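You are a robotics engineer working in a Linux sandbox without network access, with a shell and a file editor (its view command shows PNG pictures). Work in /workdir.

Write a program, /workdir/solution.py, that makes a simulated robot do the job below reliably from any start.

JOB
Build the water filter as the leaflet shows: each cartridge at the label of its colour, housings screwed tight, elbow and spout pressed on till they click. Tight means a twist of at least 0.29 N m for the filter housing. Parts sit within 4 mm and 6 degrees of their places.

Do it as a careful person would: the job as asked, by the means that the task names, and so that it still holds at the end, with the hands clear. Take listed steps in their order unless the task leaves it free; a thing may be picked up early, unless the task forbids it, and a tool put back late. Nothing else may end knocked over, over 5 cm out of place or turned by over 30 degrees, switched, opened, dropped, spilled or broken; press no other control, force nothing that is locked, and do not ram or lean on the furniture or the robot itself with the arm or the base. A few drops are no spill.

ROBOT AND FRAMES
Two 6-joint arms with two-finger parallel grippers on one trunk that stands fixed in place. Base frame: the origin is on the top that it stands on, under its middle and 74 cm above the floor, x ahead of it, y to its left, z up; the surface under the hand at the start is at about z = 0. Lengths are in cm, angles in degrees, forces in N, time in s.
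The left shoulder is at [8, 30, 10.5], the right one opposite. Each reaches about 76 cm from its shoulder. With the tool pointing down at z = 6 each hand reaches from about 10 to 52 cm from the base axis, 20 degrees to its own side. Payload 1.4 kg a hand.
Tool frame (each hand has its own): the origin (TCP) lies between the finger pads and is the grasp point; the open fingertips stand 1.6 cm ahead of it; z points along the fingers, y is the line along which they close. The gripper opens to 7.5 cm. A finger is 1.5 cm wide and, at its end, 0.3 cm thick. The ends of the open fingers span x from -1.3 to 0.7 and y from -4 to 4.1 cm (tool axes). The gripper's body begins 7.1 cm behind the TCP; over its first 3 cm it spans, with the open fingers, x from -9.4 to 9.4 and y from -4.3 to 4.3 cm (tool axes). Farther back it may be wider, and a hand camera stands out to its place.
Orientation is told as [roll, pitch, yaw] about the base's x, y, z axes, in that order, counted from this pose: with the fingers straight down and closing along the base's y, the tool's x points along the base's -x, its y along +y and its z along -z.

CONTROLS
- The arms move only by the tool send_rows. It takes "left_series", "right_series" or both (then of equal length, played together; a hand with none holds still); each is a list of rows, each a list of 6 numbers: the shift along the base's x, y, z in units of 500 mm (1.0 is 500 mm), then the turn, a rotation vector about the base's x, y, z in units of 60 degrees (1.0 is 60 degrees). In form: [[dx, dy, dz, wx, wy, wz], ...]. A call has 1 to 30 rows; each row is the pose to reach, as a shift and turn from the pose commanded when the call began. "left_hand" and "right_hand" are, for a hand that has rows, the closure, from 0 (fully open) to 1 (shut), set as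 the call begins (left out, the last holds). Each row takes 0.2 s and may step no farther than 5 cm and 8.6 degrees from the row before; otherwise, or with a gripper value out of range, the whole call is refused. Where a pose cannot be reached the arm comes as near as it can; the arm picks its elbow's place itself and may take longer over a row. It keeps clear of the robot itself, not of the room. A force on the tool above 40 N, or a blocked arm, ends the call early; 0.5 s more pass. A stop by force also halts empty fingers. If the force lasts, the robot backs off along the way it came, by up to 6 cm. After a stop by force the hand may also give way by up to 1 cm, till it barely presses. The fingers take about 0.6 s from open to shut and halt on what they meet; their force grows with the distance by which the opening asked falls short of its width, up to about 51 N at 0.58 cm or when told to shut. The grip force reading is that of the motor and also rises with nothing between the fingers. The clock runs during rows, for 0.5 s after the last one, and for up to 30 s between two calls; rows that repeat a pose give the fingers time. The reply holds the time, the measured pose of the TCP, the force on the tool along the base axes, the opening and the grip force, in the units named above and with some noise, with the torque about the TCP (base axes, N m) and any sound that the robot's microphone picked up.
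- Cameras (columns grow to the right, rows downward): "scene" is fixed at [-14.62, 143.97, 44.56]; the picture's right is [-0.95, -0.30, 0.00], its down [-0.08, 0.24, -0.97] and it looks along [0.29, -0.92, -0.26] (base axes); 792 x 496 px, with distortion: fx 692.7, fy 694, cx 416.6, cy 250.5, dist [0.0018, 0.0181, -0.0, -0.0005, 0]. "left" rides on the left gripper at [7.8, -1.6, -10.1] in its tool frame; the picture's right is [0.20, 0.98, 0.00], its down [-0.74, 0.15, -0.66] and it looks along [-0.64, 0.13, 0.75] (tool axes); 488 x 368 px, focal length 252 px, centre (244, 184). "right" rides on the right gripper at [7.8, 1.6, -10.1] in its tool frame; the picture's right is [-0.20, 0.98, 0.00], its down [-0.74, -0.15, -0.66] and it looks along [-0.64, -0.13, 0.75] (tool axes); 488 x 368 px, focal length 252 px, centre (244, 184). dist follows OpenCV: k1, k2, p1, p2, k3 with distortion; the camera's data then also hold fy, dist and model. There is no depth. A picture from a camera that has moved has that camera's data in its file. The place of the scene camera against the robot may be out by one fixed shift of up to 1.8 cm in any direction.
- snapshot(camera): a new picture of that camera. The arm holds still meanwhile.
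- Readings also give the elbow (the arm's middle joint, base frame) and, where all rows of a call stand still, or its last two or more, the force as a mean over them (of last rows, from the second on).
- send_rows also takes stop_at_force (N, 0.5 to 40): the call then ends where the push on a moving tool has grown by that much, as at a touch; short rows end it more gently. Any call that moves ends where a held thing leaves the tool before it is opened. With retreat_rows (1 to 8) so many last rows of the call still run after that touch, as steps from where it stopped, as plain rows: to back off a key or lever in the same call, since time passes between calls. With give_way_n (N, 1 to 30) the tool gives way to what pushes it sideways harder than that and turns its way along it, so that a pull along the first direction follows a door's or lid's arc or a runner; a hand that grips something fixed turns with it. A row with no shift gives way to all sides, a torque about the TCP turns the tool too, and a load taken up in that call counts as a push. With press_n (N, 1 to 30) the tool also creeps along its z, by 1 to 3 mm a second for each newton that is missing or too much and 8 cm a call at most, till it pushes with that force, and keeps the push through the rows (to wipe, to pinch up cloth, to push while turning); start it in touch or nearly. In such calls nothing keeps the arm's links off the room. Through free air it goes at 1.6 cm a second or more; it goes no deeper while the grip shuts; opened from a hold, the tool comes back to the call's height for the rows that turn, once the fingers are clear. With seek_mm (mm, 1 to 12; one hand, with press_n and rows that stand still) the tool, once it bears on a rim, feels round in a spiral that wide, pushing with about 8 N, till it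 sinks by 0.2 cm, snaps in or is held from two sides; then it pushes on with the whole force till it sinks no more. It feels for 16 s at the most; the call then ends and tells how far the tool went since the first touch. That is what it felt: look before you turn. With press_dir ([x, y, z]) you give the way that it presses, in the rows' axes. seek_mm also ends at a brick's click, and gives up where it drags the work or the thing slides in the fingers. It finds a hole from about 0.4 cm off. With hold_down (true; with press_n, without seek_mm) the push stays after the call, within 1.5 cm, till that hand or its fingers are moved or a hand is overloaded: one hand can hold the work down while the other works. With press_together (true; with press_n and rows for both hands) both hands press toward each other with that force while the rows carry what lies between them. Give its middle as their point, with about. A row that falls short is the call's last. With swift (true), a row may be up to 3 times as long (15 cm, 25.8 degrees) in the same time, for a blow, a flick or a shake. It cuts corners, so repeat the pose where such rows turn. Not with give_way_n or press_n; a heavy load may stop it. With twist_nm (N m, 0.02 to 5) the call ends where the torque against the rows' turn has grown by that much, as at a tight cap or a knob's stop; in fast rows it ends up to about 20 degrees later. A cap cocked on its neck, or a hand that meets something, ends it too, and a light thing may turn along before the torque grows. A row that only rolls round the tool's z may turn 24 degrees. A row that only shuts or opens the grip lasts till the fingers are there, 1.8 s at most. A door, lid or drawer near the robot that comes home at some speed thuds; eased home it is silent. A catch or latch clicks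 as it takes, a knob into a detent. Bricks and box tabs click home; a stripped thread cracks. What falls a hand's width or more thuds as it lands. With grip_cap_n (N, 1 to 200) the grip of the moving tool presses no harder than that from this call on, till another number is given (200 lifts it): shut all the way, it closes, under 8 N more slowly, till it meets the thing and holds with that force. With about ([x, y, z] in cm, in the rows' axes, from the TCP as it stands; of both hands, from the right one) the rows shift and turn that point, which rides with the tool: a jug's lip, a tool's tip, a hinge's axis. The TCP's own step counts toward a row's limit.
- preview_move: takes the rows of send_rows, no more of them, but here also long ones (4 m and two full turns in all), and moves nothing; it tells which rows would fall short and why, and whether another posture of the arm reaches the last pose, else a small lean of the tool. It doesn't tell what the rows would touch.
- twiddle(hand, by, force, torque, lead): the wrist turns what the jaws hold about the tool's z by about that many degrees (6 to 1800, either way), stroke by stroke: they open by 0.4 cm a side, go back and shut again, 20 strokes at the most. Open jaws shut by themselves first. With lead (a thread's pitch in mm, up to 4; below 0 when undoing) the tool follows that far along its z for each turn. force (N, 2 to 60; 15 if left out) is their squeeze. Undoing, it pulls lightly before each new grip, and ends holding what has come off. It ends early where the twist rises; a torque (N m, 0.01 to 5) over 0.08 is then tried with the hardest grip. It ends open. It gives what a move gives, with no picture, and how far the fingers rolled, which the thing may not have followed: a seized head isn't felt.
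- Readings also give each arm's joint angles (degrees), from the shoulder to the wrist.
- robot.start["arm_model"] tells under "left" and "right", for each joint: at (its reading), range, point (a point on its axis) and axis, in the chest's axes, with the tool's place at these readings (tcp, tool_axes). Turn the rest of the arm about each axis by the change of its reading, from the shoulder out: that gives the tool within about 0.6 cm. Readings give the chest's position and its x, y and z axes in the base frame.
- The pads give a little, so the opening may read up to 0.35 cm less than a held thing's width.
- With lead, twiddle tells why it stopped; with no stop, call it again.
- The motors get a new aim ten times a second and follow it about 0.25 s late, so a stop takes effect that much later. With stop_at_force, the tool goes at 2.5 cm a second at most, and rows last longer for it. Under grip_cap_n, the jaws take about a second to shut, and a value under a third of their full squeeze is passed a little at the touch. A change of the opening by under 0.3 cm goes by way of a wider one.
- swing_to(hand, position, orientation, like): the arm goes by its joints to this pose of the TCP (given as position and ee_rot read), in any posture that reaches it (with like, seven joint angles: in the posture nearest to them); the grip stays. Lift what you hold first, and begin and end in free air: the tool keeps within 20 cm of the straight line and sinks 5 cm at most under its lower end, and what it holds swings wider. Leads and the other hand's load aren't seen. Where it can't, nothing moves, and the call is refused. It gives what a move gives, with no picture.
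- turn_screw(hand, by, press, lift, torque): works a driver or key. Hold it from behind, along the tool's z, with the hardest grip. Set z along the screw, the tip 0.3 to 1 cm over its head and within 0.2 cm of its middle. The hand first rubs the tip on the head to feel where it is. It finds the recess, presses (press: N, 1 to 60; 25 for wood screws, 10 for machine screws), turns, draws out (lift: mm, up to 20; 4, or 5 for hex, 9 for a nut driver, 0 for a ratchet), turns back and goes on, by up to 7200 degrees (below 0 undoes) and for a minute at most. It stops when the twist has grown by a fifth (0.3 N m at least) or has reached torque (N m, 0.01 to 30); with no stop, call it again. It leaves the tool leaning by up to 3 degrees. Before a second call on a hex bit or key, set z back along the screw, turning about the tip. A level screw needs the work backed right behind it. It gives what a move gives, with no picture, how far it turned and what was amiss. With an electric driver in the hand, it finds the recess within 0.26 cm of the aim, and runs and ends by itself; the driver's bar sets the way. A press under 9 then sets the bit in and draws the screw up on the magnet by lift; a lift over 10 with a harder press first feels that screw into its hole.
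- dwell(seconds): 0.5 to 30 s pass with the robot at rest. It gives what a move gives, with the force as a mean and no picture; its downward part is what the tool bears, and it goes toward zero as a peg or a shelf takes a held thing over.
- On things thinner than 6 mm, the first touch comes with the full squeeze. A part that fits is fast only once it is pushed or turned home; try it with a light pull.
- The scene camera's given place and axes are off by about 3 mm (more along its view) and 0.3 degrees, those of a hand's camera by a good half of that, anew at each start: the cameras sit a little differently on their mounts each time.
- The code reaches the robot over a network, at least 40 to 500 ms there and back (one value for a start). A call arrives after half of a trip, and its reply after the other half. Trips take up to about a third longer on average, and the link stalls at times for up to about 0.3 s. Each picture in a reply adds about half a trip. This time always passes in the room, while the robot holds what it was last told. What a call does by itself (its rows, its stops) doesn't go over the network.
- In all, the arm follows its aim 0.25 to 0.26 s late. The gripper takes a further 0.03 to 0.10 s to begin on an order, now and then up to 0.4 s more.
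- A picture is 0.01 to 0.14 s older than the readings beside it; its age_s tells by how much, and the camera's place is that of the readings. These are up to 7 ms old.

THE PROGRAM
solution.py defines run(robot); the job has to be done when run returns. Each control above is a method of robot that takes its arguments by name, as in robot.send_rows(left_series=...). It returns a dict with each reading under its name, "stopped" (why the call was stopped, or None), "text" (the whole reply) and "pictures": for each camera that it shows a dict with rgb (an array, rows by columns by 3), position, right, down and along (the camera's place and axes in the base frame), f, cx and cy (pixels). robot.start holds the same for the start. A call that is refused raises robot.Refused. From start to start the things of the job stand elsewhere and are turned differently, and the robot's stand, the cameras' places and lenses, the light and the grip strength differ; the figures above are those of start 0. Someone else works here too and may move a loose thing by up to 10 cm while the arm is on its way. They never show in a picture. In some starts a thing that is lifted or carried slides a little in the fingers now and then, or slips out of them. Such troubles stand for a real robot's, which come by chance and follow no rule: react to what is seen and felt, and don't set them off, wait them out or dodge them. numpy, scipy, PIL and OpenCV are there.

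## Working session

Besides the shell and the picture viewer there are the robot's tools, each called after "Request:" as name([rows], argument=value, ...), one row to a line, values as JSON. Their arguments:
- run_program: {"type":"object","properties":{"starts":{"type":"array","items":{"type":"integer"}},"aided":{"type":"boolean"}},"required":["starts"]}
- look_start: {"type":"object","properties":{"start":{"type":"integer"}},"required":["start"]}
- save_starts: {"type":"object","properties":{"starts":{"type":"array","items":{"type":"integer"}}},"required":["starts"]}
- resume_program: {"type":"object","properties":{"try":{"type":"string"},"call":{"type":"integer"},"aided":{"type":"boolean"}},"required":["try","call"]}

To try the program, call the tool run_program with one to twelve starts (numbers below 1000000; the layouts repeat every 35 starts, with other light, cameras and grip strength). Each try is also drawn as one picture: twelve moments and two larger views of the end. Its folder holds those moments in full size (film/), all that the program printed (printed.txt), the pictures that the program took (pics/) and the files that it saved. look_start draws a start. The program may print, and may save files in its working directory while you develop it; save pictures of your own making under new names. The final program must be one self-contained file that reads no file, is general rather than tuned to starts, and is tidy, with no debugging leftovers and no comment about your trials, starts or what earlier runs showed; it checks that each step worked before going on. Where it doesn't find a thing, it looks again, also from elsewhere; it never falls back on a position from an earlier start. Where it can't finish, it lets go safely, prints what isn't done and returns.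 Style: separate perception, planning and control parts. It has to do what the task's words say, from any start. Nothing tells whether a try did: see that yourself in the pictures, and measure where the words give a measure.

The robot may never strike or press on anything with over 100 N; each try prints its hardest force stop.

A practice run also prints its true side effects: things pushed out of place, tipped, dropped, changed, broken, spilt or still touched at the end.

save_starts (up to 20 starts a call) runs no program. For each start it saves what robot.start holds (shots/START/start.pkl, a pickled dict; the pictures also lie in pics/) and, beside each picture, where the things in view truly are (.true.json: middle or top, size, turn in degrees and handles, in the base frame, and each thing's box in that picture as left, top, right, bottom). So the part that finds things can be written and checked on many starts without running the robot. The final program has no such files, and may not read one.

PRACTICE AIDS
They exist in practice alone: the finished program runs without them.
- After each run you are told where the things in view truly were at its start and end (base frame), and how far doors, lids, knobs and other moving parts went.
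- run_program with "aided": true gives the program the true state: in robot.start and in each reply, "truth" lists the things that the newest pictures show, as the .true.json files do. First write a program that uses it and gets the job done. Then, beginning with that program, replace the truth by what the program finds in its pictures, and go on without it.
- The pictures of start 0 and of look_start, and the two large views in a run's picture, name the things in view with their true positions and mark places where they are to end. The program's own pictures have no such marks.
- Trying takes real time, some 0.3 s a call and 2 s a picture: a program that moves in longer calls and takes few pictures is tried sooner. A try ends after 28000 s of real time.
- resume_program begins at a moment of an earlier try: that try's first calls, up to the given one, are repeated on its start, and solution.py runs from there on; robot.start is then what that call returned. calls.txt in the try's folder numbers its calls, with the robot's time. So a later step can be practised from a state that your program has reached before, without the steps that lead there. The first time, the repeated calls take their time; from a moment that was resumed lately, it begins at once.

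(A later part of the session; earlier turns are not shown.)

```bash
cd /workdir; cat > dump2.py <<'E'
import json,sys,glob
for s in range(40):
    d=json.load(open(f'shots/{s}/pics/000_scene.true.json'))
    c=json.load(open(f'shots/{s}/pics/000_scene.json'))
    o=[]
    for t in sorted(d['things'],key=lambda t:t['name']):
        n=t['name']
        ab={'filter manifold':'M','housing seal':'S','cartridge washer':'W','cream filter cartridge':'Cc','black filter cartridge':'Cb','orange filter cartridge':'Co','centring cap':'cap','filter housing':'H','inlet elbow':'E'}.get(n,n)
        if ab in 'SW' and t['tilt']==0: 
            if any(x.startswith(ab+'(') for x in o): continue
        o.append(f"{ab}({t['centre'][0]:.0f},{t['centre'][1]:.0f}"+(f" y{t['yaw']:.0f}" if ab in('M','E') or t['tilt']>20 or len(ab)>3 else '')+(f" T{t['tilt']}" if t['tilt'] else '')+')')
    print(s,[round(x) for x in c['position']],round(c['f']),' '.join(o))
E
python3 dump2.py
```

```text
0 [-15, 144, 45] 693 Cb(42,63 y0 T90) W(45,24) cap(12,20) cap(29,-22) cap(50,-10) Cc(33,55) H(17,-9 T9) H(31,-8) H(47,-18) M(34,16 y-90) S(26,40) Co(26,57)
1 [6, -9, 107] 468 Cb(41,40) W(45,14) cap(15,-10) cap(16,-1) cap(59,-20) Cc(29,39) H(35,-22) H(37,-31 T2) H(44,-17) M(34,6 y-90) S(26,30) Co(22,37)
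2 [5, 68, 96] 420 Cb(45,56) W(45,24) cap(26,-8) cap(23,-21) cap(43,-23) Cc(23,62 y0 T90) H(12,-11) H(34,-11) H(44,-14) M(24,15 y117) S(26,40) Co(28,52)
3 [-24, 94, 105] 693 Cb(44,50) W(45,18) cap(11,-2) cap(44,-27) cap(37,-12) Cc(32,44) H(23,-24) H(37,-23) H(59,-16) M(28,11 y-89) S(26,34) E(50,24 y-95) Co(14,41)
4 [-20, 99, 106] 693 Cb(33,60) W(40,24) cap(28,-3) cap(40,-21) cap(16,-5) Cc(26,53) H(18,-20) H(29,-17) H(55,-14 y91 T90) M(24,19 y-90) S(20,40) Co(11,40)
5 [-36, 119, 55] 693 Cb(51,48 y91 T90) W(40,24) cap(19,-6) cap(36,-24) cap(43,-12) Cc(28,53) H(11,-8) H(25,-20) H(30,-8) M(22,16 y104) S(20,40) Co(21,56)
6 [8, 1, 111] 553 W(45,18) cap(12,14) cap(24,-2) cap(26,-17) Cc(32,48) H(7,-12) H(35,-25) H(46,-12) M(35,10 y-88) S(26,34) E(48,26 y-176) Co(24,50)
7 [-14, 7, 148] 693 Cb(50,44 y172 T90) W(45,4) cap(24,-15) cap(14,-15) cap(24,-1) Cc(38,27) H(21,-43) H(36,-30) H(45,-31) M(34,-4 y-90) S(26,20) Co(22,30)
8 [-9, 109, 44] 693 Cb(56,41) W(45,24) cap(23,12) cap(7,-10) cap(50,-21) Cc(41,48) H(21,-7) H(34,-20) H(50,-13) M(34,16 y-90) S(26,40) Co(28,64)
9 [-13, 37, 141] 693 Cb(39,40) W(45,14) cap(21,6) cap(39,-24) cap(49,-20) Cc(31,40) H(24,-26) H(38,-32) H(48,-31) M(34,6 y-90) S(35,30) E(50,18 y12) Co(35,51)
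10 [-31, 112, 92] 693 Cb(49,53 y174 T90) W(45,14) cap(40,5) cap(42,-33) cap(10,-12) Cc(34,53 y-174 T90) H(27,-28) H(35,-20) H(45,-20) M(16,12 y-178 T1) S(26,30) Co(29,41)
11 [4, 67, 90] 596 Cb(54,40) W(45,-4) cap(27,-26) cap(16,-16) cap(53,-30 T11) Cc(45,43 y-172 T90) H(25,-43) H(38,-33) H(49,-42) M(34,-4 y-90) S(26,20) E(46,12 y105) Co(26,34)
12 [-3, 35, 97] 693 Cb(51,20) W(45,-6) cap(24,-30) cap(18,-12 T10) cap(10,-46) Cc(41,26) H(26,-54) H(30,-44) H(48,-49) M(34,-14 y-90) S(26,10) Co(33,25)
13 [-8, 7, 106] 638 Cb(44,40) W(40,14) cap(20,-20) cap(39,-19) cap(34,-33) Cc(37,45) H(25,-33) H(30,-24) H(33,-7) M(16,7 y-96 T4) S(20,30) E(42,23 y92)
14 [-28, -40, 86] 693 Cb(50,52 y-6 T90) W(45,14) cap(40,-31) cap(14,-7) cap(25,-1) Cc(25,41) H(24,-21) H(34,-19) H(46,-17) M(34,6 y-90) S(26,30) Co(13,23)
15 [-16, -30, 97] 693 Cb(46,62 y161 T90) W(40,24) cap(15,1) cap(46,-17 T18) cap(19,11) Cc(24,53) H(12,-12 T8) H(29,-22) H(30,-13) M(28,16 y-90) S(20,40) Co(28,65)
16 [-34, 65, 111] 693 Cb(42,37) W(40,14) cap(12,4) cap(18,15) cap(41,-25) Cc(26,38) H(11,-18) H(30,-17) H(32,-33) M(28,6 y-90) S(20,30) Co(13,36 T16)
17 [-15, 38, 88] 693 Cb(36,25) W(45,-6) cap(37,-53) cap(13,-18) cap(45,-40) Cc(26,22) H(14,-48) H(34,-44) H(45,-48) M(34,-14 y-90) S(26,10) Co(12,-2)
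18 [10, -4, 109] 497 Cb(42,22) W(45,-6) cap(22,-31) cap(14,-13) cap(14,-42) Cc(32,25) H(29,-53) H(38,-45) H(55,-42) M(34,-14 y-90) S(26,10) Co(14,23 y85 T90)
19 [-54, 114, 46] 693 Cb(47,43) W(45,18) cap(10,-3) cap(22,3) cap(42,-27) Cc(37,42) H(20,-20) H(32,-25) H(47,-19) M(34,11 y-90) S(26,34) Co(31,49)
20 [-9, -28, 94] 573 Cb(48,50) W(45,24) cap(20,7) cap(11,-2) cap(41,-24) Cc(29,64) H(25,-19) H(44,-11) H(62,-10) M(31,18 y89) S(26,40) Co(21,55)
21 [-35, 69, 77] 692 Cb(52,39 y95 T90) W(40,18) cap(16,7) cap(43,-28) cap(19,-2) Cc(37,59 y0 T90) H(13,-21 T12) H(23,-22) H(42,-18) M(28,11 y-90) S(20,34) Co(28,57 y-2 T90)
22 [-63, 173, 141] 693 Cb(40,48) W(45,24) cap(27,-6) cap(12,-0) cap(48,-6) Cc(37,55) H(27,-21) H(37,-14) H(47,-19) M(25,16 y85) S(26,40) Co(16,39)
23 [-10, -26, 89] 638 Cb(48,52) W(45,24) cap(30,-19) cap(23,14) cap(57,-10) Cc(36,54) H(22,-22) H(34,-6) H(43,-15) M(34,16 y-90) S(26,40) Co(28,49)
24 [-73, 166, 142] 693 Cb(57,52 y-81 T90) W(45,24) cap(43,-13) cap(38,17) cap(26,-9) Cc(32,64) H(4,-10) H(29,-16) H(38,-24) M(25,15 y-104) S(26,40) Co(24,46)
25 [-32, 25, 146] 693 Cb(47,63 y-2 T90) W(45,24) cap(9,9) cap(49,-23) cap(48,-6) Cc(40,55) H(30,-22) H(32,-11) H(41,-22) M(34,16 y-90) S(26,40) Co(15,50 y85 T90)
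26 [3, 37, 98] 642 Cb(46,14) W(45,-16) cap(17,-45) cap(14,-52) cap(39,-47) Cc(35,12) H(26,-54) H(32,-62) H(44,-62) M(34,-24 y-90) S(26,-0) Co(12,7)
27 [-18, 32, 141] 693 Cb(55,50) W(45,24) cap(14,15) cap(23,-23) cap(57,-10) Cc(24,64 y-171 T90) H(23,-13) H(36,-24) H(43,-7) M(34,16 y-90) S(26,40) Co(28,48)
28 [12, 25, 108] 486 Cb(44,55) W(45,24) cap(21,-3) cap(19,11 T12) cap(62,-9) Cc(32,52) H(25,-12) H(44,-13) H(49,-22) M(34,16 y-90) S(26,40) Co(12,40)
29 [-32, 131, 136] 693 Cb(42,53) W(45,24) cap(19,21 T12) cap(48,-22) cap(6,11) Cc(34,46) H(25,-5) H(35,-10) H(40,-21) M(34,16 y-90) S(26,40) Co(28,56)
30 [-21, -32, 86] 615 Cb(57,43) W(45,24) cap(14,5) cap(49,-19) cap(13,-6) Cc(37,52) H(14,-15 y-99 T90) H(39,-19) H(44,-9) M(30,17 y-93) S(26,40) E(50,26 y175)
31 [-15, -7, 137] 693 Cb(47,46) W(45,18) cap(23,21) cap(24,-14) cap(18,-1 T10) Cc(38,45) H(20,-22) H(30,-29) H(47,-22) M(34,11 y-90) S(26,34) Co(22,43)
32 [-17, -27, 94] 693 Cb(41,47) W(40,24) cap(35,-23) cap(39,-4) cap(19,14) Cc(29,63 y179 T90) H(12,-6 T8) H(29,-8) H(37,-14) M(28,16 y-90) S(20,40) Co(10,49 y-84 T90)
33 [-16, -39, 88] 583 Cb(56,33) W(45,14) cap(27,-32) cap(12,-11) cap(40,-15) Cc(43,39) H(23,-13) H(36,-29) H(46,-29) M(34,6 y-90) S(26,30) Co(36,46)
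34 [-17, -22, 100] 693 Cb(35,63 y-2 T90) W(45,24) cap(33,-8) cap(10,13) cap(60,-14) Cc(40,52) H(15,-12) H(33,-18) H(42,-18) M(34,16 y-90) S(26,40) E(49,31 y49)
35 [-17, -27, 96] 693 W(45,24) cap(12,20) cap(29,-22) cap(50,-10) H(17,-9 T9) H(31,-8) H(47,-18) M(34,16 y-90) S(26,40) E(43,33 y-17) Co(26,57) swan-neck spout(45,2 y-90)
36 [9, 7, 109] 492 Cb(41,40) W(45,14) cap(15,-10) cap(16,-1) cap(59,-20) Cc(29,39) H(35,-22) H(37,-31 T1) H(44,-17) M(34,6 y-90) S(26,30) E(49,22 y158)
37 [-19, 75, 79] 504 Cb(45,56) W(45,24) cap(26,-8) cap(23,-21) cap(43,-23) Cc(23,62 y0 T90) H(12,-11) H(34,-11) H(44,-14) M(24,15 y117) S(26,40) Co(28,52)
38 [-32, 124, 43] 693 Cb(44,50) W(45,18) cap(11,-2) cap(44,-27) cap(37,-12) Cc(32,44) H(23,-24) H(37,-23) H(59,-16) M(28,11 y-89) S(26,34) Co(14,41)
39 [-8, 72, 85] 554 Cb(33,60) W(40,24) cap(28,-3) cap(40,-21) cap(16,-5) Cc(26,53) H(18,-20) H(29,-17) H(55,-14 y91 T90) M(24,19 y-90) S(20,40) E(36,31 y25) Co(11,40)
```

```bash
cd /workdir; python3 -c "
from PIL import Image
for n,ss in (('a',[10,12,13,14,15,17]),('b',[20,21,26,30,32,34])):
  W=Image.new('RGB',(1584,1488))
  for i,s in enumerate(ss):
    W.paste(Image.open(f'shots/{s}/pics/000_scene.png'),((i%2)*792,(i//2)*496))
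  W.save(f'v/{n}.png')
"
```

```text
(no output)
```

View /workdir/v/a.png

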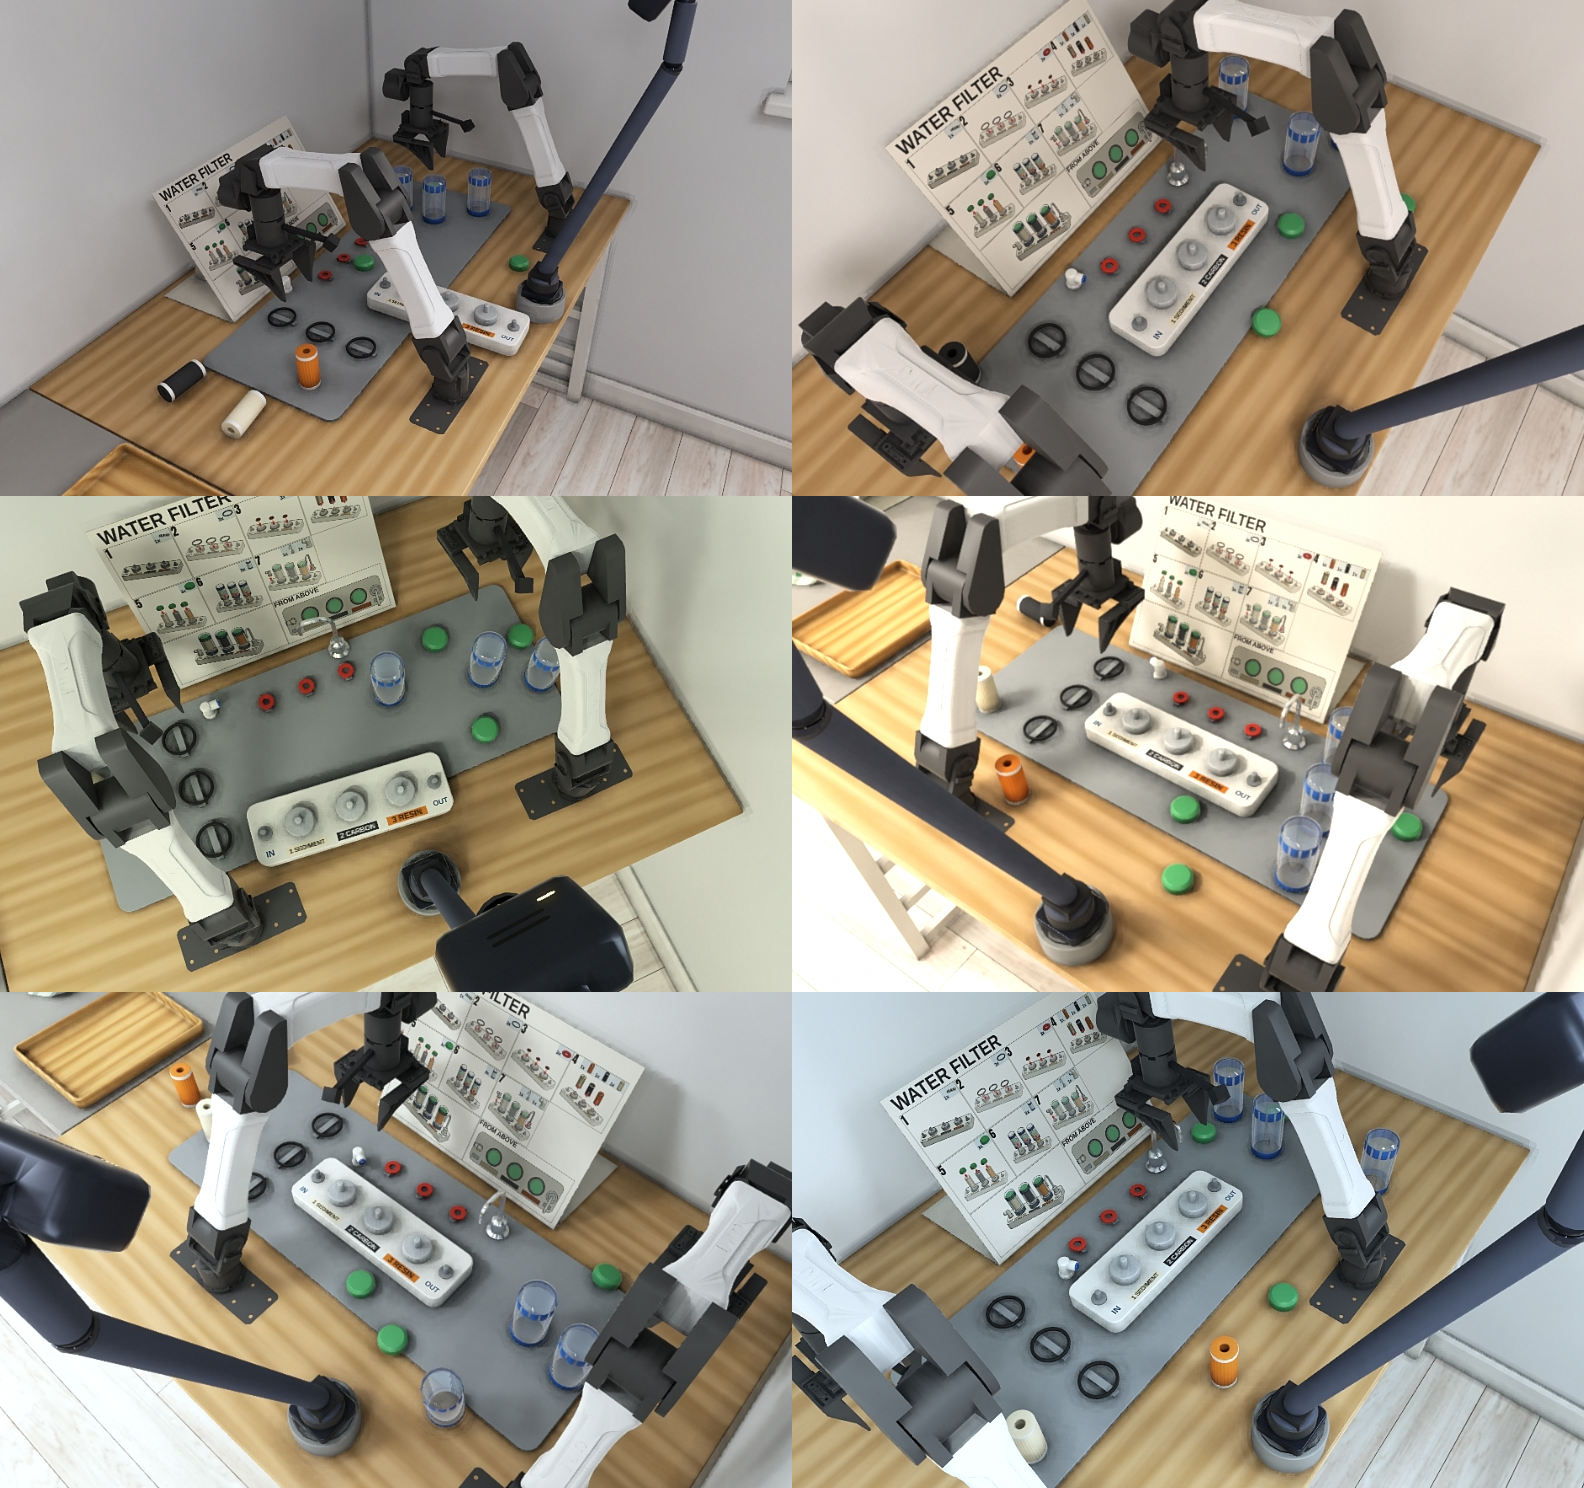

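View /workdir/v/b.png

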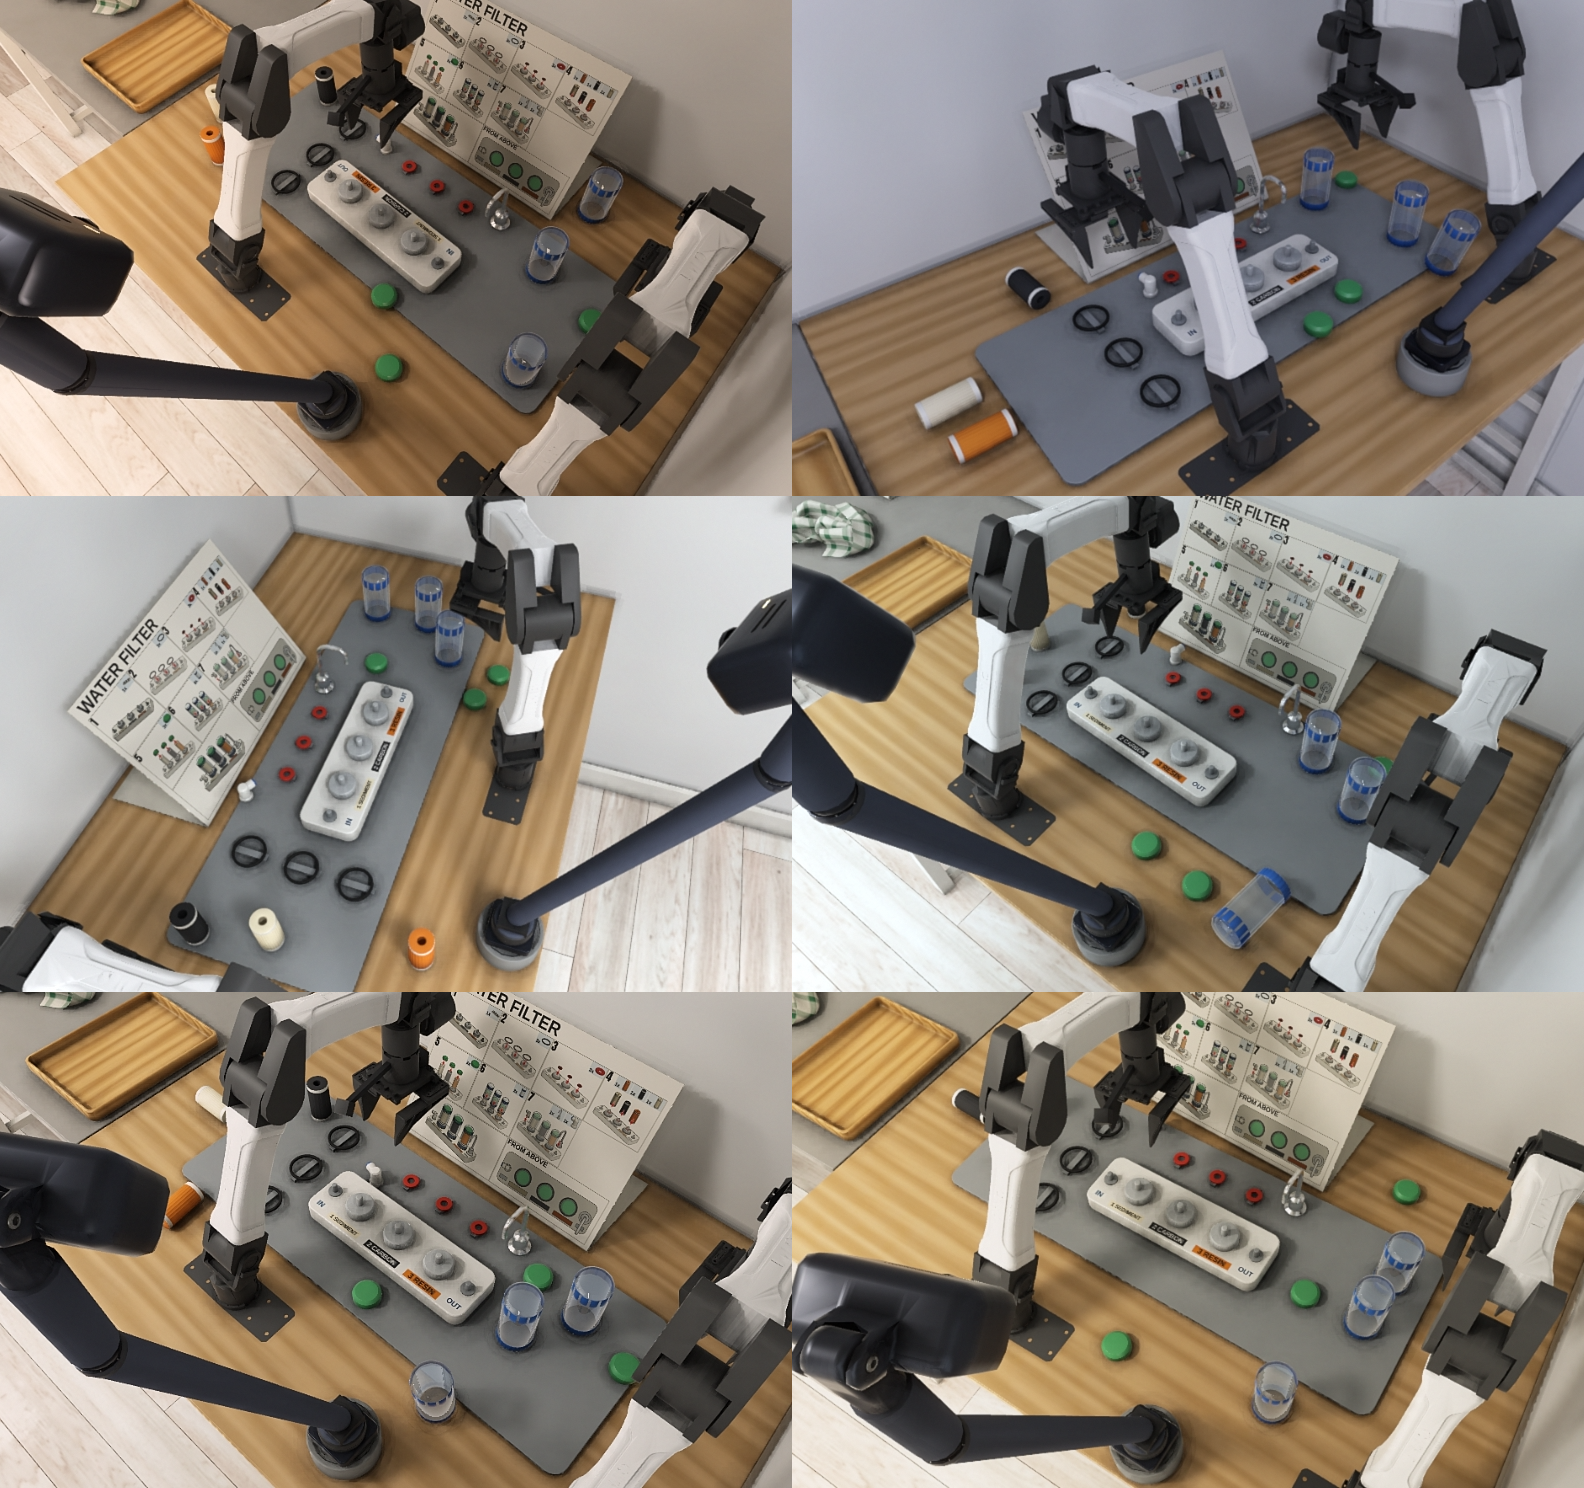

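```bash
cd /workdir; cat > kin.py <<'E'
import numpy as np, pickle
from scipy.spatial.transform import Rotation as Rot
R0=np.diag([-1.,1.,-1.])
def rv(v): return Rot.from_rotvec(v).as_matrix()
def rpy(r,p,y): return Rot.from_euler('xyz',[r,p,y],degrees=True).as_matrix()@R0
def to_rpy(R): return Rot.from_matrix(R@R0.T).as_euler('xyz',degrees=True)
class Arm:
    def __init__(s,start,side):
        m=start['arm_model'][side]
        s.c=np.array(start['chest position'])
        s.at=np.array(m['at']); s.rng=np.array(m['range']); s.pt=np.array(m['point'])+s.c; s.ax=np.array(m['axis'])
        s.tcp=np.array(m['tcp'])+s.c; s.R=np.array(m['tool_axes']).T
    def fk(s,q):
        R=np.eye(3); t=np.zeros(3); P=[];A=[]
        for i in range(7):
            P.append(R@s.pt[i]+t); A.append(R@s.ax[i])
            Ri=rv(s.ax[i]*np.radians(q[i]-s.at[i]))
            t=t+R@(s.pt[i]-Ri@s.pt[i]); R=R@Ri
        return R@s.tcp+t,R@s.R,np.array(P),np.array(A)
if __name__=='__main__':
    np.set_printoptions(precision=3,suppress=True)
    for s in (0,1,5,12,26,35):
        d=pickle.load(open(f'shots/{s}/start.pkl','rb'))
        print(s,d['chest position'],d['left_position'],d['right_position'],d['left_ee_rot'],d['right_ee_rot'])
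    for side in('left','right'):
        a=Arm(d,side)
        p,R,P,A=a.fk([0,0,0,90,0,90,0]); print(p,R,P,A,sep='\n')
E
python3 kin.py; python3 -c "
import pickle
for s in range(40):
    d=pickle.load(open(f'shots/{s}/start.pkl','rb'))
    print(s,d['chest position'],d['left_position'],d['right_position'],d['left_ee_rot'],d['right_ee_rot'],[ (round(d['pictures'][c]['f'],1),d['pictures'][c]['cx'],d['pictures'][c].get('dist')) for c in ('left','right')])
"
```

```text
0 [0.0, 0.02, 10.48] [39.62, 29.6, 11.57] [39.75, -29.56, 12.07] [-0.3, 1.1, 0.0] [0.3, 1.6, 0.0]
1 [-0.01, 0.01, 10.52] [39.74, 29.59, 10.78] [39.93, -29.64, 12.54] [-0.3, 0.8, 0.0] [0.1, 0.2, 0.0]
5 [-0.0, 0.01, 10.51] [39.63, 29.51, 12.81] [39.94, -29.63, 12.71] [-0.5, 1.1, -0.1] [0.3, 1.0, -0.2]
12 [0.01, 0.0, 10.52] [39.35, 29.58, 11.55] [39.7, -29.65, 12.12] [-0.3, 1.8, 0.1] [0.3, 1.8, -0.2]
26 [-0.01, -0.0, 10.5] [39.7, 29.61, 12.47] [16.0, -54.11, 12.84] [-0.2, 1.0, 0.1] [-1.0, -0.1, -0.5]
35 [0.0, 0.0, 10.51] [39.61, 29.6, 11.59] [39.73, -29.57, 12.07] [-0.3, 1.1, 0.0] [0.3, 1.6, 0.0]
[56.531 30.001 38.511]
[[ 0.  0.  1.]
 [ 0.  1. -0.]
 [-1.  0.  0.]]
[[ 6.    30.     6.42 ]
 [ 8.    29.996 10.51 ]
 [ 8.    29.996 10.51 ]
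 [ 7.997 29.999 36.907]
 [32.5   29.996 42.91 ]
 [39.904 29.997 46.866]
 [43.432 30.004 42.914]]
[[ 0.  0. -1.]
 [-0.  1.  0.]
 [ 0.  0.  0.]
 [-0.  1. -0.]
 [-0.  1.  0.]
 [-0. -0.  1.]
 [-1.  0. -0.]]
[ 56.529 -29.995  38.516]
[[-0.  0.  1.]
 [-0.  1.  0.]
 [-1. -0. -0.]]
[[  6.    -30.      6.42 ]
 [  8.    -29.997  10.51 ]
 [  8.    -29.997  10.51 ]
 [  7.999 -29.997  36.91 ]
 [ 32.498 -29.992  42.913]
 [ 39.902 -29.994  46.869]
 [ 43.432 -30.     42.915]]
[[ 0.  0.  1.]
 [-0.  1.  0.]
 [ 0.  0.  0.]
 [-0.  1.  0.]
 [-0.  1. -0.]
 [ 0. -0. -1.]
 [ 1.  0. -0.]]
0 [0.0, 0.02, 10.48] [39.62, 29.6, 11.57] [39.75, -29.56, 12.07] [-0.3, 1.1, 0.0] [0.3, 1.6, 0.0] [(251.7, 244.0, None), (251.7, 244.0, None)]
1 [-0.01, 0.01, 10.52] [39.74, 29.59, 10.78] [39.93, -29.64, 12.54] [-0.3, 0.8, 0.0] [0.1, 0.2, 0.0] [(251.7, 244.0, None), (251.7, 244.0, None)]
2 [-0.0, 0.0, 10.51] [39.87, 29.58, 12.06] [39.67, -29.55, 12.06] [-0.5, 0.4, 0.0] [0.3, 1.7, -0.1] [(251.7, 244.0, None), (251.7, 244.0, None)]
3 [0.0, -0.01, 10.5] [39.82, 29.58, 11.77] [39.84, -29.77, 12.68] [-0.3, 0.6, 0.1] [-0.2, 0.3, 0.4] [(251.7, 244.0, None), (251.7, 244.0, None)]
4 [-0.01, 0.01, 10.51] [39.68, 29.61, 12.16] [39.77, -29.59, 11.9] [-0.4, 0.8, 0.1] [0.4, 0.6, -0.1] [(251.7, 244.0, None), (251.7, 244.0, None)]
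5 [-0.0, 0.01, 10.51] [39.63, 29.51, 12.81] [39.94, -29.63, 12.71] [-0.5, 1.1, -0.1] [0.3, 1.0, -0.2] [(251.7, 244.0, None), (251.7, 244.0, None)]
6 [-0.0, 0.01, 10.5] [39.75, 29.59, 10.46] [39.7, -29.58, 12.22] [-0.4, 0.7, 0.0] [0.3, 1.5, 0.1] [(251.7, 244.0, None), (251.7, 244.0, None)]
7 [0.01, -0.01, 10.51] [39.71, 29.57, 11.67] [39.6, -29.63, 12.25] [-0.4, 0.8, 0.0] [0.2, 1.6, -0.3] [(251.7, 244.0, None), (251.7, 244.0, None)]
8 [0.01, -0.0, 10.5] [39.68, 29.68, 12.67] [39.89, -29.63, 12.72] [0.0, 1.1, 0.1] [0.4, 1.1, 1.0] [(251.7, 244.0, None), (251.7, 244.0, None)]
9 [-0.02, 0.0, 10.5] [39.79, 29.57, 11.77] [38.72, -22.03, 12.08] [-0.4, 0.7, 0.0] [0.1, 1.8, 0.4] [(251.7, 244.0, None), (251.7, 244.0, None)]
10 [0.0, 0.01, 10.5] [39.76, 29.58, 11.74] [39.61, -29.6, 12.31] [-0.3, 0.7, 0.1] [0.3, 1.5, -0.3] [(251.7, 244.0, None), (251.7, 244.0, None)]
11 [-0.0, 0.01, 10.52] [39.61, 29.58, 11.48] [38.8, -22.03, 12.05] [-0.3, 1.1, 0.0] [0.1, 1.5, 0.1] [(251.7, 244.0, None), (251.7, 244.0, None)]
12 [0.01, 0.0, 10.52] [39.35, 29.58, 11.55] [39.7, -29.65, 12.12] [-0.3, 1.8, 0.1] [0.3, 1.8, -0.2] [(251.7, 244.0, None), (251.7, 244.0, None)]
13 [0.02, -0.01, 10.51] [39.79, 29.6, 11.95] [39.81, -29.63, 12.34] [-0.4, 0.7, 0.0] [0.2, 1.4, -0.5] [(251.7, 244.0, None), (251.7, 244.0, None)]
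14 [0.0, 0.0, 10.52] [39.65, 29.57, 12.02] [39.78, -29.58, 12.53] [-0.3, 1.0, 0.1] [0.4, 0.8, 0.0] [(251.7, 244.0, None), (251.7, 244.0, None)]
15 [-0.01, -0.01, 10.5] [39.79, 29.61, 11.66] [39.55, -29.61, 12.26] [-0.3, 0.7, 0.0] [0.3, 2.0, 0.1] [(251.7, 244.0, None), (251.7, 244.0, None)]
16 [0.01, -0.01, 10.49] [39.57, 29.62, 12.29] [39.73, -29.62, 11.72] [-0.3, 1.3, 0.2] [0.3, 0.8, -0.1] [(251.7, 244.0, None), (251.7, 244.0, None)]
17 [-0.02, 0.01, 10.5] [39.75, 29.6, 10.84] [39.8, -29.59, 12.44] [-0.4, 0.7, 0.2] [0.3, 0.8, -0.1] [(251.7, 244.0, None), (251.7, 244.0, None)]
18 [0.01, -0.01, 10.51] [39.83, 29.55, 12.8] [39.63, -29.64, 12.32] [-0.4, 0.8, 0.0] [0.4, 1.1, -0.1] [(251.7, 244.0, None), (251.7, 244.0, None)]
19 [-0.01, -0.02, 10.5] [39.57, 29.63, 11.4] [39.9, -29.65, 12.22] [-0.3, 1.3, 0.0] [0.3, 1.1, -0.2] [(251.7, 244.0, None), (251.7, 244.0, None)]
20 [-0.02, 0.01, 10.51] [39.71, 29.53, 11.97] [39.69, -29.68, 12.49] [-0.5, 1.0, -0.1] [0.2, 1.6, -0.2] [(251.7, 244.0, None), (251.7, 244.0, None)]
21 [-0.02, 0.01, 10.49] [39.63, 29.55, 12.98] [39.69, -29.61, 12.51] [-0.3, 1.2, 0.1] [0.3, 1.0, -0.1] [(251.7, 244.0, None), (251.7, 244.0, None)]
22 [-0.01, 0.01, 10.51] [39.72, 29.61, 11.67] [39.75, -29.61, 12.11] [-0.4, 0.8, 0.1] [0.4, 1.5, -0.1] [(251.7, 244.0, None), (251.7, 244.0, None)]
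23 [-0.02, 0.03, 10.51] [39.56, 29.58, 11.58] [39.68, -29.56, 12.17] [-0.3, 1.3, 0.0] [0.4, 1.8, 0.0] [(251.7, 244.0, None), (251.7, 244.0, None)]
24 [0.01, -0.0, 10.49] [39.7, 29.57, 12.09] [30.56, -29.71, 12.6] [-0.5, 0.8, 0.0] [0.2, 1.2, 0.0] [(251.7, 244.0, None), (251.7, 244.0, None)]
25 [0.01, 0.0, 10.5] [39.56, 29.62, 11.02] [39.87, -29.58, 12.06] [-0.2, 1.1, 0.2] [0.3, 1.2, -0.1] [(251.7, 244.0, None), (251.7, 244.0, None)]
26 [-0.01, -0.0, 10.5] [39.7, 29.61, 12.47] [16.0, -54.11, 12.84] [-0.2, 1.0, 0.1] [-1.0, -0.1, -0.5] [(251.7, 244.0, None), (251.7, 244.0, None)]
27 [-0.02, -0.0, 10.5] [39.81, 29.6, 11.78] [39.62, -29.58, 12.66] [-0.4, 0.6, 0.1] [0.4, 1.0, 0.4] [(251.7, 244.0, None), (251.7, 244.0, None)]
28 [-0.0, 0.0, 10.52] [39.54, 29.6, 12.17] [39.49, -29.66, 12.74] [-0.3, 1.2, 0.1] [0.2, 1.3, 0.0] [(251.7, 244.0, None), (251.7, 244.0, None)]
29 [-0.0, -0.02, 10.49] [39.64, 29.62, 11.52] [39.67, -29.63, 12.09] [-0.3, 1.1, 0.0] [0.3, 1.8, -0.2] [(251.7, 244.0, None), (251.7, 244.0, None)]
30 [0.01, -0.02, 10.5] [39.67, 29.62, 12.51] [39.65, -29.58, 12.01] [-0.3, 1.0, 0.2] [0.3, 1.1, 0.0] [(251.7, 244.0, None), (251.7, 244.0, None)]
31 [0.01, -0.01, 10.5] [39.5, 29.61, 12.17] [39.71, -29.58, 12.69] [-0.3, 1.3, 0.1] [0.4, 1.7, 0.0] [(251.7, 244.0, None), (251.7, 244.0, None)]
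32 [0.01, 0.02, 10.49] [39.66, 29.68, 11.51] [39.73, -29.6, 12.05] [-0.1, 1.0, 0.2] [0.3, 1.7, 0.1] [(251.7, 244.0, None), (251.7, 244.0, None)]
33 [0.01, -0.01, 10.5] [39.5, 29.55, 12.05] [39.64, -29.56, 12.37] [-0.5, 1.3, 0.1] [0.5, 1.4, -0.1] [(251.7, 244.0, None), (251.7, 244.0, None)]
34 [-0.01, -0.01, 10.51] [39.79, 29.56, 10.79] [39.79, -29.64, 12.03] [-0.5, 0.6, 0.0] [0.2, 1.5, -0.1] [(251.7, 244.0, None), (251.7, 244.0, None)]
35 [0.0, 0.0, 10.51] [39.61, 29.6, 11.59] [39.73, -29.57, 12.07] [-0.3, 1.1, 0.0] [0.3, 1.6, 0.0] [(251.7, 244.0, None), (251.7, 244.0, None)]
36 [0.0, -0.02, 10.48] [39.75, 29.63, 10.76] [39.92, -29.64, 12.54] [-0.4, 0.7, 0.1] [0.1, 0.2, 0.0] [(251.7, 244.0, None), (251.7, 244.0, None)]
37 [0.0, 0.0, 10.5] [39.88, 29.58, 12.07] [39.71, -29.59, 12.06] [-0.5, 0.5, 0.0] [0.3, 1.7, -0.1] [(251.7, 244.0, None), (251.7, 244.0, None)]
38 [-0.01, 0.0, 10.52] [39.8, 29.58, 11.77] [39.86, -29.6, 12.57] [-0.3, 0.6, 0.1] [0.4, 0.5, -0.1] [(251.7, 244.0, None), (251.7, 244.0, None)]
39 [0.01, 0.01, 10.51] [39.69, 29.57, 12.08] [39.78, -29.57, 11.58] [-0.3, 1.0, 0.0] [0.4, 0.7, -0.1] [(251.7, 244.0, None), (251.7, 244.0, None)]
```

```bash
cd /workdir; cat > base0.py <<'E'
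import numpy as np, pickle, json
from scipy.spatial.transform import Rotation
DOWN=np.diag([-1.,1.,-1.])
def rot(axis,deg): return Rotation.from_rotvec(np.radians(deg)*np.asarray(axis,float)).as_matrix()
X,Y,Z=np.eye(3)
def rpy(r,p,y): return Rotation.from_euler('xyz',[r,p,y],degrees=True).as_matrix()@DOWN
def to_rpy(R): return Rotation.from_matrix(R@DOWN.T).as_euler('xyz',degrees=True)
def rotvec(R): return np.degrees(Rotation.from_matrix(R).as_rotvec())
BASE={'left':np.array([6.,30.,10.5]),'right':np.array([6.,-30.,10.5])}
FLAT=np.array([[0,0,1.],[0,1,0],[-1,0,0]])
L1=26.4; L2=np.hypot(24.5,6.0); A2=np.degrees(np.arctan2(6.0,24.5))
def fk(side,q):
    R=rot(Z,q[0]); p=BASE[side]+R@[2,0,0]
    R=R@rot(Y,q[1]); p=p+R@[0,0,L1]
    R=R@rot(Y,q[2]-90); p=p+R@[24.5,0,6]
    R=R@rot(Y,q[3]); p=p+R@[7.4,0,0]
    R=R@rot(Z,q[4])@rot(X,q[5]); p=p+R@[16.63,0,-4.4]
    return p,R@FLAT
def ik(side,p,R):
    w=p-16.63*R[:,2]-4.4*R[:,0]-BASE[side]
    q0=np.degrees(np.arctan2(w[1],w[0]))
    phi,q4,q5=Rotation.from_matrix(rot(Z,-q0)@R@FLAT.T).as_euler('YZX',degrees=True)
    r=np.hypot(w[0],w[1])-2-7.4*np.cos(np.radians(phi)); h=w[2]+7.4*np.sin(np.radians(phi))
    d=np.hypot(r,h)
    if d>L1+L2-.05: return None
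    a=np.degrees(np.arccos((L1**2+d*d-L2**2)/(2*L1*d))); b=np.degrees(np.arccos((L1**2+L2**2-d*d)/(2*L1*L2)))
    q1=np.degrees(np.arctan2(r,h))-a; q2=180-b+A2
    return np.array([q0,q1,q2,phi-q1-q2+90,q4,q5])
LO=np.array([-145,-88,2,-88,-88,-118]);HI=np.array([145,118,175,88,88,118])
def margin(q): return -99 if q is None else min((q-LO).min(),(HI-q).min())
class Bot:
    def __init__(s,robot):
        s.r=robot; s.last=robot.start; s.cmd={a:s.pose(a) for a in BASE}; s.n=0; s.log=[]
    def pose(s,a): return np.array(s.last[a+'_position']),rpy(*s.last[a+'_ee_rot'])
    def rows(s,a,poses,hand=None,**kw):
        for i in range(0,len(poses),30):
            p0,R0=s.cmd[a]; ch=poses[i:i+30]
            rows=[[*map(float,(p-p0)/50),*map(float,rotvec(R@R0.T)/60)] for p,R in ch]
            k={a+'_series':rows,**kw}
            if hand is not None: k[a+'_hand']=hand
            s.last=s.r.send_rows(**k); s.cmd[a]=ch[-1]
            if s.last['stopped']: print('STOP',s.last['text']); break
        return s.last
    def line(s,a,p,R=None,v=2.5,hold=0,**kw):
        p0,R0=s.cmd[a]; R=R0 if R is None else R; p=np.array(p,float); w=rotvec(R@R0.T)
        n=int(max(1,np.ceil(np.linalg.norm(p-p0)/v),np.ceil(np.linalg.norm(w)/7)))
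        return s.rows(a,[(p0+(p-p0)*t,rot(w,t)@R0) for t in np.arange(1,n+1)/n]+[(p,R)]*hold,**kw)
    def joint(s,a,p,R,**kw):
        q0=ik(a,*s.cmd[a]); q1=ik(a,np.array(p,float),R); assert margin(q1)>0,(p,q1)
        for n in range(1,200):
            P=[fk(a,q0+(q1-q0)*t) for t in np.arange(0,n+1)/n]
            if all(np.linalg.norm(x[0]-y[0])<3.5 and np.linalg.norm(rotvec(x[1]@y[1].T))<7.5 for x,y in zip(P,P[1:])): break
        return s.rows(a,P[1:]+[P[-1]],**kw)
    def show(s,a,tag=''):
        p,R=s.pose(a); c,C=s.cmd[a]; L=s.last
        print(tag,'t',L['time'],'p',p,'err',(p-c).round(2),rotvec(R@C.T).round(1),'F',L[a+'_ft_force'],'T',L[a+'_ft_torque'],'w',L[a+'_width'],L[a+'_gripper_force'],'q',L[a+'_joint angles'],list(L['pictures']))
    def snap(s,c,tag=''):
        d=s.r.snapshot(camera=c); s.n+=1
        pickle.dump(d,open(f'snap{s.n:03d}_{c}_{tag}.pkl','wb'))
        return d
CAM={'left':(np.array([7.8,-1.6,-10.1]),np.array([-.64,.13,.75])),'right':(np.array([7.8,1.6,-10.1]),np.array([-.64,-.13,.75]))}
def aim(a,target,dist,yaw,tilt):
    R=rot(Z,yaw)@rot(Y,-tilt)@DOWN
    c,d=CAM[a]
    return np.array(target)-R@(c+d*dist),R
E
cat > e1.py <<'E'
def run(robot):
    b=Bot(robot)
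    print([x for x in dir(robot) if not x.startswith('_')])
    print(robot.start.get('truth'))
    b.line('left',[40,30,22],rpy(0,-30,0)); print(b.last['text']); b.show('left')
    b.line('right',[40,-30,22],rpy(0,-30,0)); b.show('right')
    b.snap('scene')
    for t,d,yaw,tilt in [((62,16,14),36,-20,35),((66,27,21),24,-10,35),((66,16,21),24,-20,35),((66,5,21),24,-25,35),((60,27,11),25,-10,25),((60,16,11),25,-20,25),((58,6,6),25,-25,15)]:
        b.joint('left',*aim('left',t,d,yaw,tilt)); b.show('left'); d=b.snap('left')
    print(d['text'], d.keys())
    for t,d,yaw,tilt in [((45,2,5),24,-35,0),((43,33,2),19,0,0),((35,39,2),19,20,0),((33.5,23,4),21,-20,0),((33.5,16,4),25,-20,0),((33.5,9,4),21,-30,0)]:
        b.joint('left',*aim('left',t,d,yaw,tilt)); b.show('left'); d=b.snap('left'); print(d.get('truth'))
E
cat base0.py e1.py > solution.py; python3 -c "
from base0 import *
np.set_printoptions(precision=2,suppress=True)
d=pickle.load(open('shots/26/start.pkl','rb'))
for a in BASE:
    p,R=np.array(d[a+'_position']),rpy(*d[a+'_ee_rot']); q=ik(a,p,R); print(q,d[a+'_joint angles'],fk(a,q)[0],p)
for t,d,yaw,tilt in [((62,16,14),36,-20,35),((66,27,21),24,-10,35),((66,16,21),24,-20,35),((66,5,21),24,-25,35),((60,27,11),25,-10,25),((60,16,11),25,-20,25),((58,6,6),25,-25,15)]+[((45,2,5),24,-35,0),((43,33,2),19,0,0),((35,39,2),19,20,0),((33.5,23,4),21,-20,0),((33.5,16,4),25,-20,0),((33.5,9,4),21,-30,0)]:
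    p,R=aim('left',t,d,yaw,tilt); print(p,ik('left',p,R))
"
```

```text
[-0.48 25.54 73.44 82.01 -0.21 -0.58] [0.5, 25.5, 0.0, 73.4, 82.0, 89.8, 0.6] [39.7  29.61 12.47] [39.7  29.61 12.47]
[-58.93   1.11 102.7   75.29  -0.44 -58.44] [-58.9, 1.2, 0.0, 102.6, 75.3, 90.4, -58.4] [ 16.   -54.11  12.84] [ 16.   -54.11  12.84]
[40.11 20.69 19.1 ] [-14.31  -3.5   97.05  51.58  -3.26   4.66]
[55.17 27.37 23.14] [-2.12 37.69 32.43 75.13 -4.51  6.47]
[55.4  18.24 23.14] None
[55.64  8.15 23.14] None
[48.79 27.3  15.37] [-3.12 21.91 72.67 60.58 -2.9   6.24]
[49.02 18.24 15.37] [-14.94  26.29  66.38  62.41  -2.13   4.58]
[48.1   8.8  12.23] [-26.73  46.81  38.43  79.77   0.45  -1.68]
[37.94  5.09 12.9 ] [-37.66  46.07  38.93  95.     0.    -2.66]
[38.64 32.13  6.15] [ 3.29 22.98 91.35 65.67  0.    3.29]
[31.2  36.69  6.15] [ 15.61   8.85 109.62  61.53   0.    -4.39]
[27.81 23.87  9.65] [-16.4    0.07 111.03  68.91   0.     3.6 ]
[25.23 17.25 12.65] [-31.38   0.31 103.95  75.74   0.   -11.38]
[28.05 10.84  9.65] [-39.55  14.1   95.17  70.72   0.    -9.55]
```

```bash
cd /workdir; sed -i 's/((66,27,21),24,-10,35),((66,16,21),24,-20,35),((66,5,21),24,-25,35)/((65,27,21),25,-10,50),((65,16,21),25,-20,50),((65,5,21),25,-25,50)/; s/((45,2,5),24,-35,0)/((45,2,5),25,-35,12)/' e1.py; cat base0.py e1.py > solution.py; python3 -c "
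from base0 import *
np.set_printoptions(precision=2,suppress=True)
for t,d,yaw,tilt in [((65,27,21),25,-10,50),((65,16,21),25,-20,50),((65,5,21),25,-25,50),((45,2,5),25,-35,12)]:
    p,R=aim('left',t,d,yaw,tilt); print(p,ik('left',p,R))
"
```

```text
[53.   27.44 20.28] [-1.29  9.85 87.95 32.52 -6.66  5.62]
[53.26 18.52 20.28] [-12.04  13.35  83.72  33.2   -6.09   5.14]
[53.52  8.53 20.28] [-24.15  21.48  73.09  35.43  -0.65   0.55]
[36.01  6.28 11.76] [-38.25  23.14  77.43  67.44   0.68  -3.18]
```

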